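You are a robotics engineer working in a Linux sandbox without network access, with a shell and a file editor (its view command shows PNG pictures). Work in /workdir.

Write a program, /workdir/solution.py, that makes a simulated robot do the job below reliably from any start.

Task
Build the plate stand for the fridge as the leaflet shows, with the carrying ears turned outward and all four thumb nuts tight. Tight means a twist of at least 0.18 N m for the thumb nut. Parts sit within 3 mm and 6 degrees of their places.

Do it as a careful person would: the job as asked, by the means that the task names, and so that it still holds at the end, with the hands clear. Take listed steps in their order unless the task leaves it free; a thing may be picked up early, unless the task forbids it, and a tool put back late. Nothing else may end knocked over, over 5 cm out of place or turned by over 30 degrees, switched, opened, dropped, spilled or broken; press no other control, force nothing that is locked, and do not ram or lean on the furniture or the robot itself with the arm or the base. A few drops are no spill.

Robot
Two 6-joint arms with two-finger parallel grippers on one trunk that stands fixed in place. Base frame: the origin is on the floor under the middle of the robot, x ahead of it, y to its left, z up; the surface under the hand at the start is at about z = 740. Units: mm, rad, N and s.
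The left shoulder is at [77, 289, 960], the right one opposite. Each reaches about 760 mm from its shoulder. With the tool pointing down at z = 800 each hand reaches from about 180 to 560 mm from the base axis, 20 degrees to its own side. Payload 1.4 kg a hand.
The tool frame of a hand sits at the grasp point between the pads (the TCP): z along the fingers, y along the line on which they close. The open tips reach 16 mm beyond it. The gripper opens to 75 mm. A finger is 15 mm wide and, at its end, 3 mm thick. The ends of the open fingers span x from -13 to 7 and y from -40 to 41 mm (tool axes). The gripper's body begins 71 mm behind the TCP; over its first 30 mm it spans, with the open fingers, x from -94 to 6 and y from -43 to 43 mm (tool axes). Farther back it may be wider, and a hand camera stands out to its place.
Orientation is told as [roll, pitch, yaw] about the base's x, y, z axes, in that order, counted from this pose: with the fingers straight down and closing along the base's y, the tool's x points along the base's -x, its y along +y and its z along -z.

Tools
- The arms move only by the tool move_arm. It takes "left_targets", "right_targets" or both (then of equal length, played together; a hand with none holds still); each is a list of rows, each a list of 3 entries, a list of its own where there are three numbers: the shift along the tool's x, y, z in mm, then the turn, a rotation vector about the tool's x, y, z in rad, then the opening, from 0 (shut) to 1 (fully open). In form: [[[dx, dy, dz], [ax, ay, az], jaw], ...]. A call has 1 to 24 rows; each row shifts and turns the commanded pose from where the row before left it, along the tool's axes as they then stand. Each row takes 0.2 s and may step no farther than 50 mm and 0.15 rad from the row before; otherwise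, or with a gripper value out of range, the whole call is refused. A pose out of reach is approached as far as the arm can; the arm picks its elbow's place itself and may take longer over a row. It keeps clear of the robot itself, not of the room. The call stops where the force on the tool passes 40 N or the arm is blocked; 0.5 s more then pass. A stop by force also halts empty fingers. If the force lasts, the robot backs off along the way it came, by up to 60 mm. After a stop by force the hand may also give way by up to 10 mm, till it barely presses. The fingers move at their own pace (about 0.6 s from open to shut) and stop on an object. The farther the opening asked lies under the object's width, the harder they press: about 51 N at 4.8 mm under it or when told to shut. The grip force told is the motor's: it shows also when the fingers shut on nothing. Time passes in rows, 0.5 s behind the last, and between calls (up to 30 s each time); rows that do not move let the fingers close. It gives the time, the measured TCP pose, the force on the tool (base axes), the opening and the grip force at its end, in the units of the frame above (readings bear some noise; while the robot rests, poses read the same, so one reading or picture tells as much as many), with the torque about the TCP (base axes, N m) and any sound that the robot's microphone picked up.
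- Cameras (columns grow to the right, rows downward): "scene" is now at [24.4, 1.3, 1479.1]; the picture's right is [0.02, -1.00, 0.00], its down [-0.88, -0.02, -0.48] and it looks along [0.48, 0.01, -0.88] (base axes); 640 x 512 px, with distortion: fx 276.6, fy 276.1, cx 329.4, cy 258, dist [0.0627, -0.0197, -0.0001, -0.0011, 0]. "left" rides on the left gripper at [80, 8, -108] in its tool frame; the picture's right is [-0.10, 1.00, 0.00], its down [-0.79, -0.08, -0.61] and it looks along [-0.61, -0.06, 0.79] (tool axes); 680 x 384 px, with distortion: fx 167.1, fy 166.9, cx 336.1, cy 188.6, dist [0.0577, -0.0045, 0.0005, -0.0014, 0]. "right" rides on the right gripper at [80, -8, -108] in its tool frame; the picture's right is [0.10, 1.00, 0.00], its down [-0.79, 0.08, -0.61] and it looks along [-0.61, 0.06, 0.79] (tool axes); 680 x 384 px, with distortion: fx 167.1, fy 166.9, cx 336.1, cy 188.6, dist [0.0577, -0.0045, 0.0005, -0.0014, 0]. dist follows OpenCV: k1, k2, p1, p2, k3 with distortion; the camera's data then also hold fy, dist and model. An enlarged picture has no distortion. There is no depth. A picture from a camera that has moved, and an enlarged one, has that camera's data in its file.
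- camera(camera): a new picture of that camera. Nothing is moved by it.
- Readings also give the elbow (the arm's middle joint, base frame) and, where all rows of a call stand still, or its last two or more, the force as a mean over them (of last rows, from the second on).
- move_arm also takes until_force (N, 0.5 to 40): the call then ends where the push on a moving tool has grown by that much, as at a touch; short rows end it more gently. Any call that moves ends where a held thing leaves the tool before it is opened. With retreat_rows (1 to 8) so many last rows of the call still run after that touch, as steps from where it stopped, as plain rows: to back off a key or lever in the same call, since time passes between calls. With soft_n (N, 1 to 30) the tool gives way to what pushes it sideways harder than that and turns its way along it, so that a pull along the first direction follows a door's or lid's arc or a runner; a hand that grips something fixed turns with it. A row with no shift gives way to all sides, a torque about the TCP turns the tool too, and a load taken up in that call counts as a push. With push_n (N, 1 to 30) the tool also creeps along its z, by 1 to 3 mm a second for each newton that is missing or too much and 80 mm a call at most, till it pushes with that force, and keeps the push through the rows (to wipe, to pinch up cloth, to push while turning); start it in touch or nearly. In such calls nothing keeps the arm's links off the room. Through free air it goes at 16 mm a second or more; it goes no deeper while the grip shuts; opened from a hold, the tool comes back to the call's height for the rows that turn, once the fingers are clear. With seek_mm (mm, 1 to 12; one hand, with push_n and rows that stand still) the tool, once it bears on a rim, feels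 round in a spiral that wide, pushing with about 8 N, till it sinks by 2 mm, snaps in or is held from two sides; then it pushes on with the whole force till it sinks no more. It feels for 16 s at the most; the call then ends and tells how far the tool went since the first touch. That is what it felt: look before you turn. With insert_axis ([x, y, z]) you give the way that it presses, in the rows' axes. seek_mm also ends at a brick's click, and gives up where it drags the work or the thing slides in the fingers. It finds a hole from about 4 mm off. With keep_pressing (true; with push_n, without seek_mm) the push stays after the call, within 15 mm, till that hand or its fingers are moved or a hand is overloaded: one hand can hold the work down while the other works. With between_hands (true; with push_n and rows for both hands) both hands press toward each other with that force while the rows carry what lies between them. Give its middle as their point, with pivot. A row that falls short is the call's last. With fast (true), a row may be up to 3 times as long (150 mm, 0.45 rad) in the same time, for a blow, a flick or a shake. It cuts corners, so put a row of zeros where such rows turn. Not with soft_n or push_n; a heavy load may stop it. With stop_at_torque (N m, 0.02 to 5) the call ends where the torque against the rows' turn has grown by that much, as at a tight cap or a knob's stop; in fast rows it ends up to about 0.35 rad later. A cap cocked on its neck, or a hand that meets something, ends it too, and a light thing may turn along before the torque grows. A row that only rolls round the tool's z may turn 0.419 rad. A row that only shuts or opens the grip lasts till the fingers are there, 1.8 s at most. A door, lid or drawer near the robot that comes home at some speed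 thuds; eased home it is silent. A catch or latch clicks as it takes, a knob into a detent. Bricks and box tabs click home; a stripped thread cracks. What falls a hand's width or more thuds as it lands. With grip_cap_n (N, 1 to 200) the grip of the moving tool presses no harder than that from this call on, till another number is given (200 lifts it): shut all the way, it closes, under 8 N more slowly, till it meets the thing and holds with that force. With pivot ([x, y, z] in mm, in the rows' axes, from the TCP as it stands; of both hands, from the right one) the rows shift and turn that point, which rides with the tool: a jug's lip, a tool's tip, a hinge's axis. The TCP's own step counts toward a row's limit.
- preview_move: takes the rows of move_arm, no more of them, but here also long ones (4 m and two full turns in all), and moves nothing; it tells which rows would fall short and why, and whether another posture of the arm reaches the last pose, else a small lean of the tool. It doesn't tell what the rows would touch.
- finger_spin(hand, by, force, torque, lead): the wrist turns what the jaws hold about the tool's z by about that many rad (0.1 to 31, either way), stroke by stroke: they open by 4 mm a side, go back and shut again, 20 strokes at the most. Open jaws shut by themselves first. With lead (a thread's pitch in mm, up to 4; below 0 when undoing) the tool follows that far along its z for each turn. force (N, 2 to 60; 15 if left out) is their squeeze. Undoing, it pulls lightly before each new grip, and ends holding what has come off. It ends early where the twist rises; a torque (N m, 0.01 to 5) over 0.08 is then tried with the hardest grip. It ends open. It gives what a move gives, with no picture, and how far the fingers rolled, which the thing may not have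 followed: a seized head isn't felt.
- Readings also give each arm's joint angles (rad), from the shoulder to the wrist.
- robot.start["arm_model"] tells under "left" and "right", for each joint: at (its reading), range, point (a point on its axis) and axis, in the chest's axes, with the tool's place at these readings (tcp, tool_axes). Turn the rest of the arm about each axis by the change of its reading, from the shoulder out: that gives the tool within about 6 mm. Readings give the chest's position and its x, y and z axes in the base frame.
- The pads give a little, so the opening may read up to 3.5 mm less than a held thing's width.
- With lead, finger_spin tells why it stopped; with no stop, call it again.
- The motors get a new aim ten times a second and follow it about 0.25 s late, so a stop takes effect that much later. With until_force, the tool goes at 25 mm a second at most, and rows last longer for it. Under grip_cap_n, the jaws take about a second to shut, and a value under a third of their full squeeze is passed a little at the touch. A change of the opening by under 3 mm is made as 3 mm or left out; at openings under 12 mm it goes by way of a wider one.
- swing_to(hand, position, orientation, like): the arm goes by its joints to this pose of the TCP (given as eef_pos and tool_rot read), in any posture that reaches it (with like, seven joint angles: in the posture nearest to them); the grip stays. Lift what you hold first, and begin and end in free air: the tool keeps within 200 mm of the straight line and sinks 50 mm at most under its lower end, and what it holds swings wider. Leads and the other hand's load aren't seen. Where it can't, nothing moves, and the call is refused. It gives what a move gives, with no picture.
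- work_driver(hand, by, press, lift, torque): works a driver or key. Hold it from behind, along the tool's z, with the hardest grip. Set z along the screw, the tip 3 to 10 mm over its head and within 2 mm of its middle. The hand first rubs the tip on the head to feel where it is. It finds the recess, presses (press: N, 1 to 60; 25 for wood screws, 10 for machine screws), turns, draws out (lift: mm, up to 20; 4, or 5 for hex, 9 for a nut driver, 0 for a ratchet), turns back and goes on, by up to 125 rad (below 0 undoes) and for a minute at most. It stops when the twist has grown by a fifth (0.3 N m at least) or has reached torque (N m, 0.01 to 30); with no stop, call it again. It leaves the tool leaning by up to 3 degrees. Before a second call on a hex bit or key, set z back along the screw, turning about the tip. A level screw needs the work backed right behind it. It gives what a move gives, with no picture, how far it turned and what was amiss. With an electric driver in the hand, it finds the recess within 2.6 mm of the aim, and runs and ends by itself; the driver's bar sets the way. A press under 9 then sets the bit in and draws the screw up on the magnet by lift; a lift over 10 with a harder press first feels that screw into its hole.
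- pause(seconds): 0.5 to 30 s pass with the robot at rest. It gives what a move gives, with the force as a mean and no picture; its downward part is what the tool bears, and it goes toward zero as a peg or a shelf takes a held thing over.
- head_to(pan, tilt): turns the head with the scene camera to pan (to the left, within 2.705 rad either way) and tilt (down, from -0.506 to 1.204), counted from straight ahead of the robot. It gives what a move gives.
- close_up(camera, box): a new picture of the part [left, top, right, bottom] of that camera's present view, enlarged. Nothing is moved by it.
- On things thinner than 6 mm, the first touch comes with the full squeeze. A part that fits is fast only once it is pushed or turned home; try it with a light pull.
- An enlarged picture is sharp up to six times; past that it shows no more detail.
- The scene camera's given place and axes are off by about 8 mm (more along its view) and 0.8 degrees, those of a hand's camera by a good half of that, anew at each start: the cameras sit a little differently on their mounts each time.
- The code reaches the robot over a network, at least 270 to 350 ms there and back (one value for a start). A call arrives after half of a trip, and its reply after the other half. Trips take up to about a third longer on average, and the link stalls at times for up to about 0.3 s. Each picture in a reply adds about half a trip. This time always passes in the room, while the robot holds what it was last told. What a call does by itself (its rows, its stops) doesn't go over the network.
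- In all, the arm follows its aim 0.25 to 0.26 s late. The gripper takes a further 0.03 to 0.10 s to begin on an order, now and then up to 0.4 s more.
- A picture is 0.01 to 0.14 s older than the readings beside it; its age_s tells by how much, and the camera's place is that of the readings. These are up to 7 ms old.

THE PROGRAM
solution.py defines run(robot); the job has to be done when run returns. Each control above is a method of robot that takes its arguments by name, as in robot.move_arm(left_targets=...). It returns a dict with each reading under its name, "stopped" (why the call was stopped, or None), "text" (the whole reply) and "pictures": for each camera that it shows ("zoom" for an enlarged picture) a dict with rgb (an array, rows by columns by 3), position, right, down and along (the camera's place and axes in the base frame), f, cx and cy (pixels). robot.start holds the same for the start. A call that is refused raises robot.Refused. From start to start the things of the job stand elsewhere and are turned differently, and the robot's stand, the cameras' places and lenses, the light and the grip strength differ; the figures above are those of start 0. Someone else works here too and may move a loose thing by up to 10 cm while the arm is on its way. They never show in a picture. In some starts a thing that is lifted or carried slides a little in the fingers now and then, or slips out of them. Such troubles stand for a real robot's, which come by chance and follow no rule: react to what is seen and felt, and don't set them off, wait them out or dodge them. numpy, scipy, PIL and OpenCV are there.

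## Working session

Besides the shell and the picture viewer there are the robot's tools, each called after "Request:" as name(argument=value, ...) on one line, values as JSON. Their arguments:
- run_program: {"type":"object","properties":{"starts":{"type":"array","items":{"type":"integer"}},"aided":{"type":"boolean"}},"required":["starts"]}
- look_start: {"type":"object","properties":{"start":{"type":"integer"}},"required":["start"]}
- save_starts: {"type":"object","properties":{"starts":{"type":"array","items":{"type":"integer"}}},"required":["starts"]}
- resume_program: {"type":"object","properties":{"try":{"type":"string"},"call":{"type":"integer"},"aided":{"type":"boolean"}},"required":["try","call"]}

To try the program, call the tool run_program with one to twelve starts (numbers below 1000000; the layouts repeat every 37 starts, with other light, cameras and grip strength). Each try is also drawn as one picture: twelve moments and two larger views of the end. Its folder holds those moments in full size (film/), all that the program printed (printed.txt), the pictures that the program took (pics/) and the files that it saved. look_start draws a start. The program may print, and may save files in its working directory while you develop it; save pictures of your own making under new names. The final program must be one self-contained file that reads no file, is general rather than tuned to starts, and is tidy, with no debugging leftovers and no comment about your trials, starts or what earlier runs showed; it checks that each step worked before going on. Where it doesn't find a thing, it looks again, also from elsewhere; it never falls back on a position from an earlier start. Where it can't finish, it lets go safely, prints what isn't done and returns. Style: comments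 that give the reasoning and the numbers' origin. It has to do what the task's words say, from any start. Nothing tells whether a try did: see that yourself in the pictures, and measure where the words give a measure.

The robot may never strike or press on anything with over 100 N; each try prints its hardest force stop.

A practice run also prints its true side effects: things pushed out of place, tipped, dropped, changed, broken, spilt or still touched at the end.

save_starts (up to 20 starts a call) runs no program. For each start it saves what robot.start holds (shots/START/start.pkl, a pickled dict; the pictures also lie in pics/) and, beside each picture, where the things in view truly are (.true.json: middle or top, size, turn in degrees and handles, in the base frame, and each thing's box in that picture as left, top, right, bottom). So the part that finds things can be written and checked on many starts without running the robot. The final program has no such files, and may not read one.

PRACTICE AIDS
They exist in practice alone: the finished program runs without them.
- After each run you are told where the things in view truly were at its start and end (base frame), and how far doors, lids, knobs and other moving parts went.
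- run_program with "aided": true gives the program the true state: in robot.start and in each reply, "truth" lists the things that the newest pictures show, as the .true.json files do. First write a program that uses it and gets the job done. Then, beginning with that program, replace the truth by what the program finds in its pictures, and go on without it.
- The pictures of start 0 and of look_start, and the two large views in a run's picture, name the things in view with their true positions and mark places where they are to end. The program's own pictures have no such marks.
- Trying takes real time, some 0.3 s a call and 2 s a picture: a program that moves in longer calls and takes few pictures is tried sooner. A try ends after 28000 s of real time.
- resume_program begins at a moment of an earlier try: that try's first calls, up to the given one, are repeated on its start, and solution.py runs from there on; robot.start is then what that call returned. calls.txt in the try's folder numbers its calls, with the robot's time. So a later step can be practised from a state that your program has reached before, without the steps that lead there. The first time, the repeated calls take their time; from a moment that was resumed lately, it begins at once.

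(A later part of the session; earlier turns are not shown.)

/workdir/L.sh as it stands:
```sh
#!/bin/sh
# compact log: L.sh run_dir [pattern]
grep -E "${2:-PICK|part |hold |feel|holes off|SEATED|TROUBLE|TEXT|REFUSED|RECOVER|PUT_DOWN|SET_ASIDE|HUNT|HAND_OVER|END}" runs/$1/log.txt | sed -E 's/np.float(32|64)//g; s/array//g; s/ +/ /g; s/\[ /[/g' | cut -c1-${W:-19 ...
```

View /workdir/runs/017_start12/film.png

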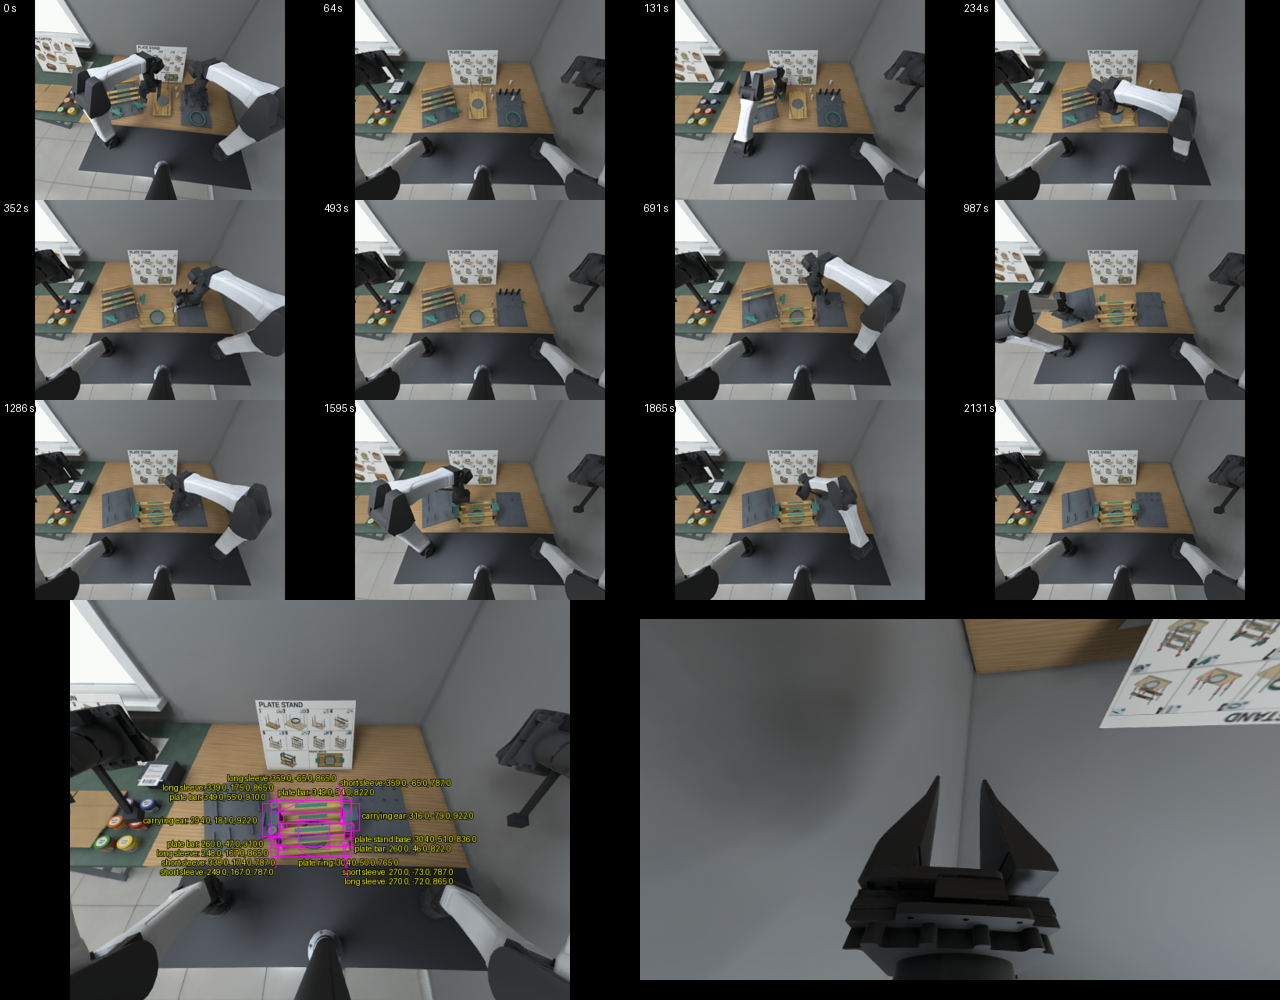

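```bash
cd /workdir && for r in 18 7 19; do echo == $r; W=165 ./L.sh 017_start$r "PICK|SEATED|TROUBLE|TEXT|REFUSED|PUT_DOWN|SET_ASIDE|HAND_OVER|CLOSER|END" | sed -E 's/ err .*//; s/ time: .*//' | awk '{k=$0; sub(/^\[[0-9]+ t[0-9]+\]/,"",k)} /CLOSER/{c++; if(c>5) next} !/CLOSER/{c=0} /SEATED [^N]/{print $1,$3,$4,$5,$6,$7; next} {print}'; done
```

```text
== 18
[2 t5] TEXT STRAYED left [-19.06 -2.35 1.45 -12.55 -22.92 -12.86] [-0.38 -0.57 1.82 0.79 1.5 -0.04]
[51 t167] PICK right ring [257.38 -321.26 755.75]
[73 SEATED ring good 0.68 n
[73 t238] PICK right short sleeve [430.62 -124.67 777.04]
[95 SEATED short sleeve good 0.98
[95 t295] PICK right short sleeve [634.16 -236.8 769.01]
[117 SEATED short sleeve good 0.81
[117 t347] PICK left short sleeve [200.53 531.42 758.93]
[121 t370] TROUBLE in see_part the short sleeve isn't where it was [0.6 0.6 0.27 0.26 0.25]
[127 t402] TEXT STRAYED right [6.26 17.33 -23.16 14.14 11.99 8.05] [0.27 0.73 1.08 1.37 1.56 1.05]
[130 t404] CLOSER [460. -160. 740.] [('lo', 490, -202, 785, 0, 0.72), ('lo', 491, -256, 786, 0, 0.68), ('lo', 489, -147, 785, 0, 0.67), ('th', 414, -350, 751, 46, 0.
[131 t414] TEXT STRAYED right [-3.1 -22.92 12.37 -8.93 6.62 -7.74] [-0.06 0.7 1.15 1.34 1.57 0.27]
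[134 t416] CLOSER [460. -320. 740.] [('lo', 491, -146, 783, 1, 0.79), ('lo', 491, -201, 783, 0, 0.73), ('lo', 491, -311, 785, 0, 0.65), ('lo', 491, -256, 784, 0, 0.6
[137 t443] CLOSER [460. 480. 740.] [('ba', 476, 398, 760, 0, 0.66), ('ba', 421, 395, 761, 0, 0.65), ('lo', 398, 380, 787, 4, 0.7), ('lo', 491, -146, 783, 1, 0.79), (
[138 t454] TEXT STRAYED left [7.41 -23.46 9.42 -13.02 17.37 5.9 ] [-0.06 0.83 1.22 1.11 1.56 0.21]
[141 t456] CLOSER [460. 320. 740.] [('ba', 479, 412, 758, 1, 0.91), ('ba', 423, 413, 762, 1, 0.91), ('ba', 368, 393, 761, 0, 0.78), ('lo', 491, -146, 783, 1, 0.79), 
[143 t463] CLOSER [290. 320. 740.] [('ba', 314, 416, 761, 0, 0.92), ('ba', 479, 412, 758, 1, 0.91), ('ba', 423, 413, 762, 1, 0.91), ('ba', 368, 393, 761, 0, 0.78), (
[145 t478] CLOSER [290. 480. 740.] [('ba', 312, 417, 761, 0, 0.96), ('ba', 366, 416, 760, 0, 0.91), ('ba', 479, 412, 758, 1, 0.91), ('ba', 423, 413, 762, 1, 0.91), (
[148 t496] CLOSER [290. -160. 740.] [('ba', 547, -74, 752, 90, 0.71), ('ba', 312, 417, 761, 0, 0.96), ('ba', 479, 412, 758, 1, 0.91), ('ba', 423, 413, 762, 1, 0.91),
[150 t503] CLOSER [630. -160. 740.] [('ba', 312, 417, 761, 0, 0.96), ('ba', 479, 412, 758, 1, 0.91), ('ba', 423, 413, 762, 1, 0.91), ('ba', 547, -74, 752, 90, 0.71),
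[155 t567] TEXT STRAYED right [4.15 22.65 -29.96 25.28 0.8 12.7 ] [0.52 1.04 0.81 1.32 1.55 1.64]
[158 t570] CLOSER [460. 0. 740.] [('ba', 312, 417, 761, 0, 0.96), ('ba', 479, 412, 758, 1, 0.91), ('ba', 423, 413, 762, 1, 0.91), ('ba', 547, -74, 752, 90, 0.71), ('
[161 t592] CLOSER [630. 0. 740.] [('ba', 312, 417, 761, 0, 0.96), ('ba', 479, 412, 758, 1, 0.91), ('ba', 423, 413, 762, 1, 0.91), ('ba', 547, -74, 752, 90, 0.71), ('
[163 t597] CLOSER [460. 160. 740.] [('ba', 368, 415, 761, 1, 0.99), ('ba', 312, 417, 761, 0, 0.96), ('ba', 479, 412, 758, 1, 0.91), ('ba', 423, 413, 762, 1, 0.91), (
[166 t607] CLOSER [460. -480. 740.] [('ba', 368, 415, 761, 1, 0.99), ('ba', 312, 417, 761, 0, 0.96), ('ba', 479, 412, 758, 1, 0.91), ('ba', 423, 413, 762, 1, 0.91), 
[167 t624] TEXT STRAYED right [-15.63 -13.52 12.29 6.67 -26.73 2.58] [-0.38 -0.54 1.8 0.83 1.51 -0.06]
[171 t631] CLOSER [290. 160. 740.] [('ba', 368, 415, 761, 1, 0.99), ('ba', 312, 417, 761, 0, 0.96), ('ba', 479, 412, 758, 1, 0.91), ('ba', 423, 413, 762, 1, 0.91), (
[173 t639] CLOSER [630. 480. 740.] [('ba', 368, 415, 761, 1, 0.99), ('ba', 312, 417, 761, 0, 0.96), ('ba', 479, 412, 758, 1, 0.91), ('ba', 423, 413, 762, 1, 0.91), (
[174 t643] TEXT STRAYED left [4.7 -25.02 9.71 -15.23 8.92 5. ] [-0.18 0.83 1.37 0.44 1.27 0.28]
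[177 t646] CLOSER [630. 320. 740.] [('ba', 368, 415, 761, 1, 0.99), ('ba', 312, 417, 761, 0, 0.96), ('ba', 479, 412, 758, 1, 0.91), ('ba', 423, 413, 762, 1, 0.91), (
[180 t659] CLOSER [290. 0. 740.] [('ba', 368, 415, 761, 1, 0.99), ('ba', 312, 417, 761, 0, 0.96), ('ba', 479, 412, 758, 1, 0.91), ('ba', 423, 413, 762, 1, 0.91), ('l
[183 t669] CLOSER [630. -480. 740.] [('ba', 368, 415, 761, 1, 0.99), ('ba', 312, 417, 761, 0, 0.96), ('ba', 479, 412, 758, 1, 0.91), ('ba', 423, 413, 762, 1, 0.91), 
[186 t692] CLOSER [630. 160. 740.] [('ba', 368, 415, 761, 1, 0.99), ('ba', 312, 417, 761, 0, 0.96), ('ba', 479, 412, 758, 1, 0.91), ('ba', 423, 413, 762, 1, 0.91), (
[189 t704] CLOSER [290. -480. 740.] [('ba', 368, 415, 761, 1, 0.99), ('ba', 312, 417, 761, 0, 0.96), ('ba', 479, 412, 758, 1, 0.91), ('ba', 423, 413, 762, 1, 0.91), 
[189 t704] TROUBLE in make_available no short sleeve can be found and taken [0.28 0.28 0.18 0.33 0.26 0.22]
[193 t712] PICK right short sleeve [569.31 -284.24 768.9 ]
[194 t735] TEXT STRAYED right [9.25 22.65 -23.67 12.94 -7.75 12.8 ] [-0.25 0.99 1.02 1.16 1.13 1.56]
[216 SEATED short sleeve good 0.93
[216 t775] PICK left short sleeve [201.12 532.44 758.9 ]
[220 t791] TROUBLE in see_part the short sleeve isn't where it was [0.9 0.48 0.6 0.33 0.29 0.26]
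[227 t819] CLOSER [460. -160. 740.] [('ba', 368, 415, 761, 1, 0.99), ('ba', 312, 417, 761, 0, 0.96), ('ba', 479, 412, 758, 1, 0.91), ('ba', 423, 413, 762, 1, 0.91), 
[229 t831] CLOSER [460. -320. 740.] [('ba', 368, 415, 761, 1, 0.99), ('ba', 312, 417, 761, 0, 0.96), ('ba', 479, 412, 758, 1, 0.91), ('ba', 423, 413, 762, 1, 0.91), 
[232 t857] CLOSER [460. 480. 740.] [('ba', 474, 402, 760, 0, 0.66), ('ba', 368, 415, 761, 1, 0.99), ('ba', 312, 417, 761, 0, 0.96), ('ba', 423, 413, 762, 1, 0.91), (
[233 t865] TEXT STRAYED left [4.79 -30.98 19.58 -17.47 13.21 6.69] [-0.06 0.84 1.21 1.11 1.56 0.21]
[236 t867] CLOSER [460. 320. 740.] [('ba', 423, 412, 763, 1, 0.99), ('ba', 477, 411, 762, 0, 0.91), ('ba', 368, 388, 761, 0, 0.77), ('ba', 312, 417, 761, 0, 0.96), (
[238 t874] CLOSER [290. 320. 740.] [('ba', 314, 413, 762, 1, 0.92), ('ba', 423, 412, 763, 1, 0.99), ('ba', 477, 411, 762, 0, 0.91), ('ba', 368, 388, 761, 0, 0.77), (
[239 t888] TEXT STRAYED left [-6.43 10.07 -15.58 26.29 2.57 -9.62] [-0.57 0.4 1.91 0.82 1.57 -0.3 ]
[242 t890] CLOSER [290. 480. 740.] [('ba', 312, 417, 761, 0, 0.98), ('ba', 366, 406, 761, 0, 0.8), ('ba', 423, 412, 763, 1, 0.99), ('ba', 477, 411, 762, 0, 0.91), ('
[245 t907] CLOSER [290. -160. 740.] [('ba', 540, -98, 745, 178, 0.62), ('ba', 423, 412, 763, 1, 0.99), ('ba', 312, 417, 761, 0, 0.98), ('ba', 477, 411, 762, 0, 0.91)
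[247 t918] CLOSER [630. -160. 740.] [('ba', 423, 412, 763, 1, 0.99), ('ba', 312, 417, 761, 0, 0.98), ('ba', 477, 411, 762, 0, 0.91), ('ba', 540, -98, 745, 178, 0.62)
[249 t928] CLOSER [290. -320. 740.] [('ba', 423, 412, 763, 1, 0.99), ('ba', 312, 417, 761, 0, 0.98), ('ba', 477, 411, 762, 0, 0.91), ('ba', 540, -98, 745, 178, 0.62)
[251 t954] CLOSER [630. -320. 740.] [('ba', 423, 412, 763, 1, 0.99), ('ba', 312, 417, 761, 0, 0.98), ('ba', 477, 411, 762, 0, 0.91), ('ba', 540, -98, 745, 178, 0.62)
[253 t990] TEXT STRAYED right [3.41 24.92 -8.5 19.33 10.35 -2.98] [0.52 1.04 0.79 1.32 1.56 1.64]
[256 t993] CLOSER [460. 0. 740.] [('ba', 423, 412, 763, 1, 0.99), ('ba', 312, 417, 761, 0, 0.98), ('ba', 477, 411, 762, 0, 0.91), ('ba', 540, -98, 745, 178, 0.62), (
[259 t1018] CLOSER [630. 0. 740.] [('ba', 423, 412, 763, 1, 0.99), ('ba', 312, 417, 761, 0, 0.98), ('ba', 477, 411, 762, 0, 0.91), ('ba', 540, -98, 745, 178, 0.62), 
[261 t1023] CLOSER [460. 160. 740.] [('ba', 367, 416, 761, 0, 0.98), ('ba', 423, 412, 763, 1, 0.99), ('ba', 312, 417, 761, 0, 0.98), ('ba', 477, 411, 762, 0, 0.91), 
[263 t1032] CLOSER [630. 480. 740.] [('ba', 423, 412, 763, 1, 0.99), ('ba', 367, 416, 761, 0, 0.98), ('ba', 312, 417, 761, 0, 0.98), ('ba', 477, 411, 762, 0, 0.91), 
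[266 t1044] CLOSER [290. 0. 740.] [('ba', 423, 412, 763, 1, 0.99), ('ba', 367, 416, 761, 0, 0.98), ('ba', 312, 417, 761, 0, 0.98), ('ba', 477, 411, 762, 0, 0.91), ('
[282 t1140] TROUBLE in make_available no short sleeve can be found and taken [0.39 0.33 0.25 0.2 0.27 0.28]
[286 t1150] PICK left short sleeve [201.19 532.71 758.41]
[288 t1176] TEXT STRAYED left [6.52 2.87 13.41 -24.33 -9.48 15.76] [-1.78 0.41 2.36 0.61 0.96 1.13]
[291 t1179] TROUBLE in see_part the short sleeve isn't where it was [0.47 0.59 0.35 0.29 0.25]
[298 t1207] CLOSER [460. 480. 740.] [('ba', 421, 413, 762, 1, 0.86), ('ba', 475, 403, 761, 0, 0.68), ('ba', 367, 416, 761, 0, 0.98), ('ba', 312, 417, 761, 0, 0.98), 
[300 t1215] CLOSER [460. 320. 740.] [('ba', 370, 414, 761, 0, 0.99), ('ba', 424, 412, 762, 2, 0.92), ('ba', 479, 410, 759, 1, 0.92), ('ba', 312, 417, 761, 0, 0.98), 
[302 t1222] CLOSER [290. 480. 740.] [('ba', 313, 417, 761, 0, 0.98), ('ba', 367, 406, 761, 0, 0.81), ('ba', 424, 412, 762, 2, 0.92), ('ba', 479, 410, 759, 1, 0.92), 
[303 t1232] TEXT STRAYED left [7.79 -17.89 20.94 -22.55 -3.58 9.32] [-0.1 0.22 2.15 0.78 1.56 0.17]
[306 t1235] CLOSER [290. 320. 740.] [('ba', 315, 415, 761, 0, 0.92), ('ba', 424, 412, 762, 2, 0.92), ('ba', 479, 410, 759, 1, 0.92), ('ba', 367, 406, 761, 0, 0.81), 
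[309 t1249] CLOSER [460. -320. 740.] [('ba', 424, 412, 762, 2, 0.92), ('ba', 315, 415, 761, 0, 0.92), ('ba', 479, 410, 759, 1, 0.92), ('ba', 367, 406, 761, 0, 0.81),
[311 t1261] CLOSER [460. -160. 740.] [('ba', 424, 412, 762, 2, 0.92), ('ba', 315, 415, 761, 0, 0.92), ('ba', 479, 410, 759, 1, 0.92), ('ba', 367, 406, 761, 0, 0.81),
[313 t1272] CLOSER [290. -160. 740.] [('ba', 424, 412, 762, 2, 0.92), ('ba', 315, 415, 761, 0, 0.92), ('ba', 479, 410, 759, 1, 0.92), ('ba', 367, 406, 761, 0, 0.81),
[313 t1272] TROUBLE GIVE UP the short sleeve gets no nearer to its place
[317 t1278] END cpu 632 125 pics
== 7
[38 t139] TEXT STRAYED right [-0.2 21.13 -25.4 -1.26 1.58 -0.23] [0.26 0.68 1.22 0.63 1.38 -0.26]
[52 t167] PICK right ring [343.55 -507.32 755.86]
[74 SEATED ring good 0.73 n
[74 t240] PICK right short sleeve [521.52 -408.03 776.83]
[97 t307] SEATED NOT short sleeve good 1.00 n 20 [0.09 0.18 -0.39 -0.07 0.05 0.04]
[101 SEATED short sleeve good 0.92
[101 t322] PICK right short sleeve [547.38 -320.79 776.92]
[124 t380] SEATED NOT short sleeve good 1.00 n 33 [0.23 0.78 -0.62 -0.07 -0.12 0.05]
[128 SEATED short sleeve good 0.93
[128 t391] PICK right short sleeve [641.93 -324.93 769.04]
[150 SEATED short sleeve good 0.95
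[150 t440] PICK right short sleeve [701.76 -420.84 768.83]
[152 t451] TEXT STRAYED right [-4.27 17.05 -1.25 -24.27 -11.03 -10.82] [0.07 1.15 0.91 0.41 2.45 0.79]
[175 SEATED short sleeve good 0.73
[179 t505] PICK left bar [434.05 233.14 761.69]
[201 SEATED bar good 0.95 n
[201 t571] PICK left bar [485.94 228.43 761.2 ]
[209 t599] PUT_DOWN
[216 t620] PICK right bar [500. -40. 745.5]
[218 t638] TEXT STRAYED right [2.92 22.67 -21.71 17.88 11.68 4.23] [0.44 1.13 0.71 1.27 1.54 1.49]
[240 SEATED bar good 0.97 n
[240 t675] PICK right long sleeve [580.82 -353.94 786.74]
[261 SEATED long sleeve good 0.95
[261 t722] PICK right long sleeve [581.2 -299.66 787.01]
[264 t735] TEXT STRAYED right [-1.62 30.65 -15.29 4.54 -5.8 -5.38] [-0.01 0.99 0.86 1. 1.55 -0.02]
[284 SEATED long sleeve good 0.92
[284 t770] PICK right long sleeve [580.64 -462.31 786.7 ]
[315 SEATED long sleeve good 0.97
[315 t840] PICK right long sleeve [580.42 -408.32 789.15]
[319 t855] TEXT STRAYED right [1.89 22.71 -24.93 3.57 6.59 2.13] [-0.23 0.76 1.34 0.55 1.45 -0.22]
[326 t870] TEXT STRAYED right [-5.26 4.79 21.32 -19.8 -3.06 -6.87] [0.92 0.46 1.09 1.1 1.72 0.33]
[341 SEATED long sleeve good 0.73
[345 t912] PICK left bar [541. 222.77 761.6 ]
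[366 SEATED bar good 0.98 n
[366 t984] PICK left bar [594.79 223.3 761.49]
[387 t1026] SEATED NOT bar good 0.96 n 272 [-0.54 0.66 14.25 0.01 -0.04 0.5 ]
[390 t1030] SEATED NOT bar good 0.21 n 619 [-1.09 2.26 2.58 -1.59 -0.13 0.7 ]
[393 t1036] SEATED NOT bar good 0.38 n 533 [0.73 0.52 -0.43 -0.94 -0.01 0.4 ]
[393 t1036] TROUBLE in seat the bar isn't in its place [0.38]
[400 t1088] SEATED NOT bar good 0.22 n 617 [-0.59 1.19 1.01 -0.64 -0.31 -0.02]
[403 t1094] SEATED NOT bar good 0.38 n 534 [0.69 1. 0.41 -0.13 0.02 0.44]
[403 t1094] PICK right bar [472.08 -45.6 752.61]
[406 t1125] TROUBLE in see_part the bar isn't where it was [0.05 0.07 0.13 0.11 0.07]
[412 t1167] CLOSER [460. -320. 740.] [('ba', 614, -137, 752, 92, 0.72), ('th', 404, -313, 754, 2, 1.0)]
[414 t1172] CLOSER [290. -320. 740.] [('ba', 614, -137, 752, 92, 0.72), ('th', 409, -316, 761, 85, 0.76), ('th', 271, -381, 750, 46, 0.68), ('th', 263, -290, 749, 25
[416 t1179] CLOSER [460. -480. 740.] [('ba', 619, -284, 752, 90, 0.75), ('th', 409, -316, 761, 85, 0.76), ('th', 271, -381, 750, 46, 0.68), ('th', 263, -290, 749, 25
[418 t1185] CLOSER [290. -480. 740.] [('ba', 619, -284, 752, 90, 0.75), ('th', 333, -387, 755, 2, 0.69), ('th', 406, -314, 758, 43, 0.63), ('th', 263, -290, 749, 25,
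[421 t1196] CLOSER [460. 160. 740.] [('ba', 619, -284, 752, 90, 0.75), ('th', 333, -387, 755, 2, 0.69), ('th', 271, -381, 750, 46, 0.68), ('th', 263, -290, 749, 25, 
[427 t1226] TEXT STRAYED right [4.17 28.72 -32.07 20.15 8.28 -5.56] [0.37 0.75 1.03 1.34 1.55 -0.24]
[430 t1229] CLOSER [460. -160. 740.] [('ba', 619, -284, 752, 90, 0.75), ('ea', 355, 314, 761, 1, 0.81), ('ea', 341, 156, 762, 1, 0.75), ('th', 333, -387, 755, 2, 0.6
[433 t1259] CLOSER [630. 320. 740.] [('ba', 619, -284, 752, 90, 0.75), ('ea', 355, 314, 761, 1, 0.81), ('ea', 341, 156, 762, 1, 0.75), ('th', 333, -387, 755, 2, 0.69
[436 t1271] CLOSER [630. -320. 740.] [('ba', 619, -284, 752, 90, 0.75), ('ea', 355, 314, 761, 1, 0.81), ('ea', 341, 156, 762, 1, 0.75), ('th', 333, -387, 755, 2, 0.6
[440 t1308] CLOSER [290. -160. 740.] [('ba', 619, -284, 752, 90, 0.75), ('ea', 355, 314, 761, 1, 0.81), ('ea', 341, 156, 762, 1, 0.75), ('th', 333, -387, 755, 2, 0.6
[442 t1320] TEXT STRAYED left [-20.05 -5.36 5.06 -8.19 -16.69 -16.49] [-0.38 -0.55 1.79 0.78 1.5 -0.02]
[446 t1328] CLOSER [460. 0. 740.] [('ba', 619, -284, 752, 90, 0.75), ('ea', 355, 314, 761, 1, 0.81), ('ea', 341, 156, 762, 1, 0.75), ('th', 333, -387, 755, 2, 0.69),
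[447 t1344] TEXT STRAYED right [-6.06 -29.17 13.36 -16.22 4.87 -10.82] [0.22 0.75 1.5 0.3 1.68 0.97]
[450 t1347] CLOSER [630. -160. 740.] [('ba', 619, -284, 752, 90, 0.75), ('ea', 355, 314, 761, 1, 0.81), ('ea', 341, 156, 762, 1, 0.75), ('th', 333, -387, 755, 2, 0.6
[452 t1376] CLOSER [290. 0. 740.] [('ba', 619, -284, 752, 90, 0.75), ('ea', 341, 158, 760, 1, 0.86), ('ea', 353, 315, 761, 0, 0.72), ('th', 333, -387, 755, 2, 0.69),
[455 t1388] CLOSER [290. 320. 740.] [('ba', 619, -284, 752, 90, 0.75), ('ea', 340, 156, 760, 1, 0.83), ('ea', 353, 313, 761, 0, 0.8), ('th', 333, -387, 755, 2, 0.69)
[458 t1400] CLOSER [630. -480. 740.] [('ba', 619, -284, 752, 90, 0.75), ('ea', 340, 156, 760, 1, 0.83), ('ea', 353, 313, 761, 0, 0.8), ('th', 333, -387, 755, 2, 0.69
[461 t1423] CLOSER [630. 0. 740.] [('ba', 619, -284, 752, 90, 0.75), ('ea', 340, 156, 760, 1, 0.83), ('ea', 353, 313, 761, 0, 0.8), ('th', 333, -387, 755, 2, 0.69), 
[469 t1458] TROUBLE in make_available no bar can be found and taken []
[475 t1491] CLOSER [460. -320. 740.] [('ba', 614, -127, 753, 92, 0.72), ('ea', 340, 156, 760, 1, 0.83), ('ea', 353, 315, 760, 0, 0.73), ('th', 404, -313, 754, 2, 1.0
[477 t1497] CLOSER [290. -320. 740.] [('ba', 614, -127, 753, 92, 0.72), ('ea', 340, 156, 760, 1, 0.83), ('ea', 353, 315, 760, 0, 0.73), ('th', 271, -290, 750, 43, 0.
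[479 t1504] CLOSER [460. -480. 740.] [('ba', 619, -274, 752, 90, 0.72), ('ea', 340, 156, 760, 1, 0.83), ('ea', 353, 315, 760, 0, 0.73), ('th', 404, -313, 754, 2, 1.0
[481 t1509] CLOSER [290. -480. 740.] [('ba', 619, -274, 752, 90, 0.72), ('ea', 340, 156, 760, 1, 0.83), ('ea', 353, 315, 760, 0, 0.73), ('th', 333, -388, 754, 1, 0.9
[484 t1520] CLOSER [460. 160. 740.] [('ba', 604, -57, 753, 93, 0.64), ('ea', 340, 156, 760, 1, 0.83), ('ea', 353, 315, 760, 0, 0.73), ('th', 333, -388, 754, 1, 0.91)
[509 t1653] TROUBLE GIVE UP the bar gets no nearer to its place
[513 t1670] END cpu 746 209 pics
== 19
[44 t149] TEXT STRAYED left [-38.61 -92.12 56.24 -43.23 -42.24 -7.76] [-0.37 -0.47 1.74 0.86 1.5 -0.07]
[51 t159] PICK left ring [265.83 -199. 755.75]
[55 t193] TEXT STRAYED left [1.82 33.52 13.18 -31.29 -10.74 -5.95] [1.24 0.89 1.2 1.05 1.55 -1.94]
[59 t198] TROUBLE in pick the ring isn't in the hand as it should be [0.75 0.75]
[63 t210] TEXT STRAYED left [37.75 -84.56 190.56 -119.44 39.26 11.56] [-0.44 -0.48 1.62 0.93 1.42 -0.07]
[68 t212] PICK left ring [265.82 -199.02 755.81]
[90 SEATED ring good 0.64 n
[90 t277] PICK right short sleeve [436.98 -260.36 777.02]
[99 t308] TEXT move_arm
[99 t308] TROUBLE in travel a move was stopped: stopped in row 12 (right hand): the held thing left the tool; the commanded pose is now the measured one [0.9 0.9 0.9
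[105 t314] PICK left short sleeve [437.28 4.35 769.08]
[127 SEATED short sleeve good 0.99
[127 t380] PICK right short sleeve [464.78 -82.9 777.12]
[129 t395] TEXT STRAYED left [-13.58 -0.51 -27.56 -0.1 -24.65 1.39] [-0.4 -0.57 1.82 0.82 1.49 -0.06]
[154 SEATED short sleeve good 0.94
[154 t446] PICK right short sleeve [575.71 -217.52 768.94]
[155 t458] TEXT STRAYED right [-1.7 17.42 -20.35 11.54 6.41 11.28] [-0.11 0.94 1.11 1.07 1.14 1.81]
[177 t496] SEATED NOT short sleeve good 1.00 n 33 [1.07 -0.15 0.6 0.09 -0.07 -0.02]
[181 SEATED short sleeve good 0.82
[181 t505] PICK right short sleeve [334.01 -186.58 759.45]
[211 SEATED short sleeve good 0.82
[215 t578] PICK left bar [383.23 441.92 761.95]
[237 SEATED bar good 0.89 n
[237 t637] PICK left bar [326.64 450.61 762.37]
[259 SEATED bar good 0.87 n
[259 t685] PICK right long sleeve [496.54 -207.06 786.69]
[281 SEATED long sleeve good 0.94
[281 t735] PICK right long sleeve [496.51 -98.71 786.74]
[302 SEATED long sleeve good 0.97
[302 t778] PICK left long sleeve [499.26 -154.34 784.23]
[325 SEATED long sleeve good 0.92
[325 t828] PICK right long sleeve [497.54 -262.36 785.3 ]
[347 SEATED long sleeve good 0.91
[352 t888] PICK left bar [486.68 502.21 761.8 ]
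[374 SEATED bar good 1.00 n
[374 t963] PICK left bar [562.64 463.7 746.38]
[396 SEATED bar good 0.96 n
[396 t1016] PICK left ear [247.68 524.28 761.23]
[417 SEATED ear good 0.64 n
[423 t1099] CLOSER [219.05 304.89 757.54] []
[426 t1109] CLOSER [290. -160. 740.] [('th', 303, -81, 754, 3, 0.85), ('th', 282, -301, 751, 46, 0.77)]
[428 t1115] CLOSER [460. -160. 740.] [('th', 374, -118, 752, 0, 0.86), ('th', 303, -81, 754, 3, 0.85), ('th', 282, -301, 751, 46, 0.77)]
[431 t1125] CLOSER [290. 320. 740.] [('ea', 217, 305, 754, 12, 0.81), ('th', 374, -118, 752, 0, 0.86), ('th', 303, -81, 754, 3, 0.85), ('th', 282, -301, 751, 46, 0.7
[434 t1135] CLOSER [290. 0. 740.] [('ea', 217, 305, 754, 12, 0.81), ('th', 215, -96, 755, 4, 0.88), ('th', 303, -79, 755, 3, 0.74), ('th', 372, -114, 755, 1, 0.62), 
[459 t1219] TEXT STRAYED right [2.82 -12.22 8.07 -13.77 19.66 9.08] [-0.41 -0.55 1.82 0.84 1.47 0.03]
[463 t1226] CLOSER [630. 0. 740.] [('ea', 217, 305, 754, 12, 0.81), ('th', 215, -96, 755, 4, 0.88), ('th', 282, -301, 751, 46, 0.77), ('th', 303, -79, 755, 3, 0.74),
[466 t1236] CLOSER [290. -480. 740.] [('ea', 217, 305, 754, 12, 0.81), ('th', 215, -96, 755, 4, 0.88), ('th', 303, -79, 755, 3, 0.74), ('th', 372, -114, 755, 1, 0.62
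[467 t1240] TEXT STRAYED right [-9.23 -7.47 -6.65 -16.59 -17.91 5.43] [-0.4 -0.55 1.81 0.84 1.5 0.04]
[471 t1246] CLOSER [630. 160. 740.] [('ea', 217, 305, 754, 12, 0.81), ('th', 215, -96, 755, 4, 0.88), ('th', 282, -301, 751, 46, 0.77), ('th', 303, -79, 755, 3, 0.74
[474 t1256] CLOSER [460. -480. 740.] [('ea', 217, 305, 754, 12, 0.81), ('th', 215, -96, 755, 4, 0.88), ('th', 282, -301, 751, 46, 0.77), ('th', 303, -79, 755, 3, 0.7
[476 t1261] CLOSER [630. -320. 740.] [('ea', 217, 305, 754, 12, 0.81), ('th', 215, -96, 755, 4, 0.88), ('th', 282, -301, 751, 46, 0.77), ('th', 303, -79, 755, 3, 0.7
[479 t1270] CLOSER [630. 320. 740.] [('ea', 217, 305, 754, 12, 0.81), ('th', 215, -96, 755, 4, 0.88), ('th', 282, -301, 751, 46, 0.77), ('th', 303, -79, 755, 3, 0.74
[482 t1279] CLOSER [630. -480. 740.] [('ea', 217, 305, 754, 12, 0.81), ('th', 215, -96, 755, 4, 0.88), ('th', 282, -301, 751, 46, 0.77), ('th', 303, -79, 755, 3, 0.7
[484 t1288] TEXT STRAYED left [-1.62 28.77 -29.92 2.12 -4.07 5.51] [-0.49 1.08 0.85 0.81 1.14 0.04]
[487 t1291] CLOSER [630. 480. 740.] [('ea', 217, 305, 754, 12, 0.81), ('th', 215, -96, 755, 4, 0.88), ('th', 282, -301, 751, 46, 0.77), ('th', 303, -79, 755, 3, 0.74
[487 t1291] TROUBLE in make_available no ear can be found and taken []
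[493 t1332] CLOSER [290. -160. 740.] [('ea', 217, 305, 754, 12, 0.81), ('th', 283, -301, 751, 47, 0.83), ('th', 303, -81, 754, 5, 0.81), ('th', 215, -96, 755, 4, 0.8
[495 t1337] CLOSER [460. -160. 740.] [('ea', 217, 305, 754, 12, 0.81), ('th', 375, -118, 753, 1, 0.85), ('th', 215, -96, 755, 4, 0.88), ('th', 303, -81, 754, 5, 0.81
[498 t1347] CLOSER [290. 320. 740.] [('ea', 217, 305, 754, 12, 0.86), ('th', 215, -96, 755, 4, 0.88), ('th', 375, -118, 753, 1, 0.85), ('th', 283, -301, 751, 47, 0.8
[501 t1357] CLOSER [290. 0. 740.] [('ea', 217, 305, 754, 12, 0.86), ('th', 215, -96, 755, 5, 0.89), ('th', 304, -80, 755, 3, 0.78), ('th', 283, -301, 751, 47, 0.83),
[504 t1368] CLOSER [460. 320. 740.] [('ea', 217, 305, 754, 12, 0.86), ('th', 215, -96, 755, 5, 0.89), ('th', 375, -118, 753, 1, 0.85), ('th', 283, -301, 751, 47, 0.8
[509 t1385] TEXT STRAYED left [2.36 18.23 -21.15 21.23 -4.76 3.51] [-0.39 1. 0.91 1.26 1.57 -0.07]
[512 t1388] CLOSER [460. 480. 740.] [('ea', 217, 305, 754, 12, 0.86), ('th', 215, -96, 755, 5, 0.89), ('th', 375, -118, 753, 1, 0.85), ('th', 283, -301, 751, 47, 0.8
[515 t1398] CLOSER [290. 160. 740.] [('ea', 217, 305, 754, 12, 0.86), ('th', 215, -96, 755, 5, 0.89), ('th', 375, -118, 753, 1, 0.85), ('th', 283, -301, 751, 47, 0.8
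[518 t1411] CLOSER [290. -320. 740.] [('ea', 217, 305, 754, 12, 0.86), ('th', 215, -96, 755, 5, 0.89), ('th', 375, -118, 753, 1, 0.85), ('th', 304, -80, 755, 3, 0.78
[521 t1420] CLOSER [460. 160. 740.] [('ea', 217, 305, 754, 12, 0.86), ('th', 215, -96, 755, 5, 0.89), ('th', 375, -118, 753, 1, 0.85), ('th', 283, -301, 751, 47, 0.8
[524 t1428] CLOSER [460. -320. 740.] [('ea', 217, 305, 754, 12, 0.86), ('th', 215, -96, 755, 5, 0.89), ('th', 375, -118, 753, 1, 0.85), ('th', 283, -301, 751, 47, 0.
[524 t1428] TROUBLE GIVE UP the ear gets no nearer to its place
[528 t1434] END cpu 458 209 pics
```

```bash
cd /workdir; ls; wc -l p/*.py; cat build.sh; cat L.sh; cat ed.py
```

```text
L.sh
__pycache__
build.sh
bundle.py
data.py
dev.py
devrun.py
e1.py
ed.py
exp1.py
exp2.py
kin.py
mont.py
nuts.sh
p
p_bak1
p_bak2
pics
runs
shots
solution.py
src
start0
sv.sh
t_bar.py
t_base.py
t_base2.py
t_base3.py
t_bundle.py
t_cal.py
t_cal2.py
t_chart.py
t_col.py
t_col2.py
t_dims.py
t_ear.py
t_err.py
t_far.py
t_fing.py
t_fing2.py
t_first.py
t_flow.py
t_fr.py
t_grip.py
t_hold0.py
t_load.py
t_maps.py
t_n7.py
t_n8.py
t_nd.py
t_nd2.py
t_nd3.py
t_nd4.py
t_np.py
t_nutcol.py
t_nuts.py
t_nutview.py
t_pitch.py
t_plan.py
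t_s17.py
t_sleeve.py
t_stand.py
t_survey.py
t_sv2.py
t_tilt.py
tab.py
tmp
   142 p/10_geometry.py
   260 p/20_shapes.py
   263 p/30_vision.py
   244 p/40_survey.py
   121 p/50_calibration.py
   241 p/60_arms.py
   509 p/70_planning.py
   721 p/80_job.py
  2501 total
#!/bin/sh
cd /workdir; cat p/[1-9]*.py "$@" > ${OUT:-solution.py}
#!/bin/sh
# compact log: L.sh run_dir [pattern]
grep -E "${2:-PICK|part |hold |feel|holes off|SEATED|TROUBLE|TEXT|REFUSED|RECOVER|PUT_DOWN|SET_ASIDE|HUNT|HAND_OVER|END}" runs/$1/log.txt | sed -E 's/np.float(32|64)//g; s/array//g; s/ +/ /g; s/\[ /[/g' | cut -c1-${W:-190}
def sub(f,a,b,n=1):
    import glob
    f=glob.glob(f'/workdir/p/{f}*.py')[0] if f[0].isdigit() else f
    s=open(f).read(); assert s.count(a)>=1,(f,a); assert n==0 or s.count(a)==n,(f,a,s.count(a)); open(f,'w').write(s.replace(a,b))
```

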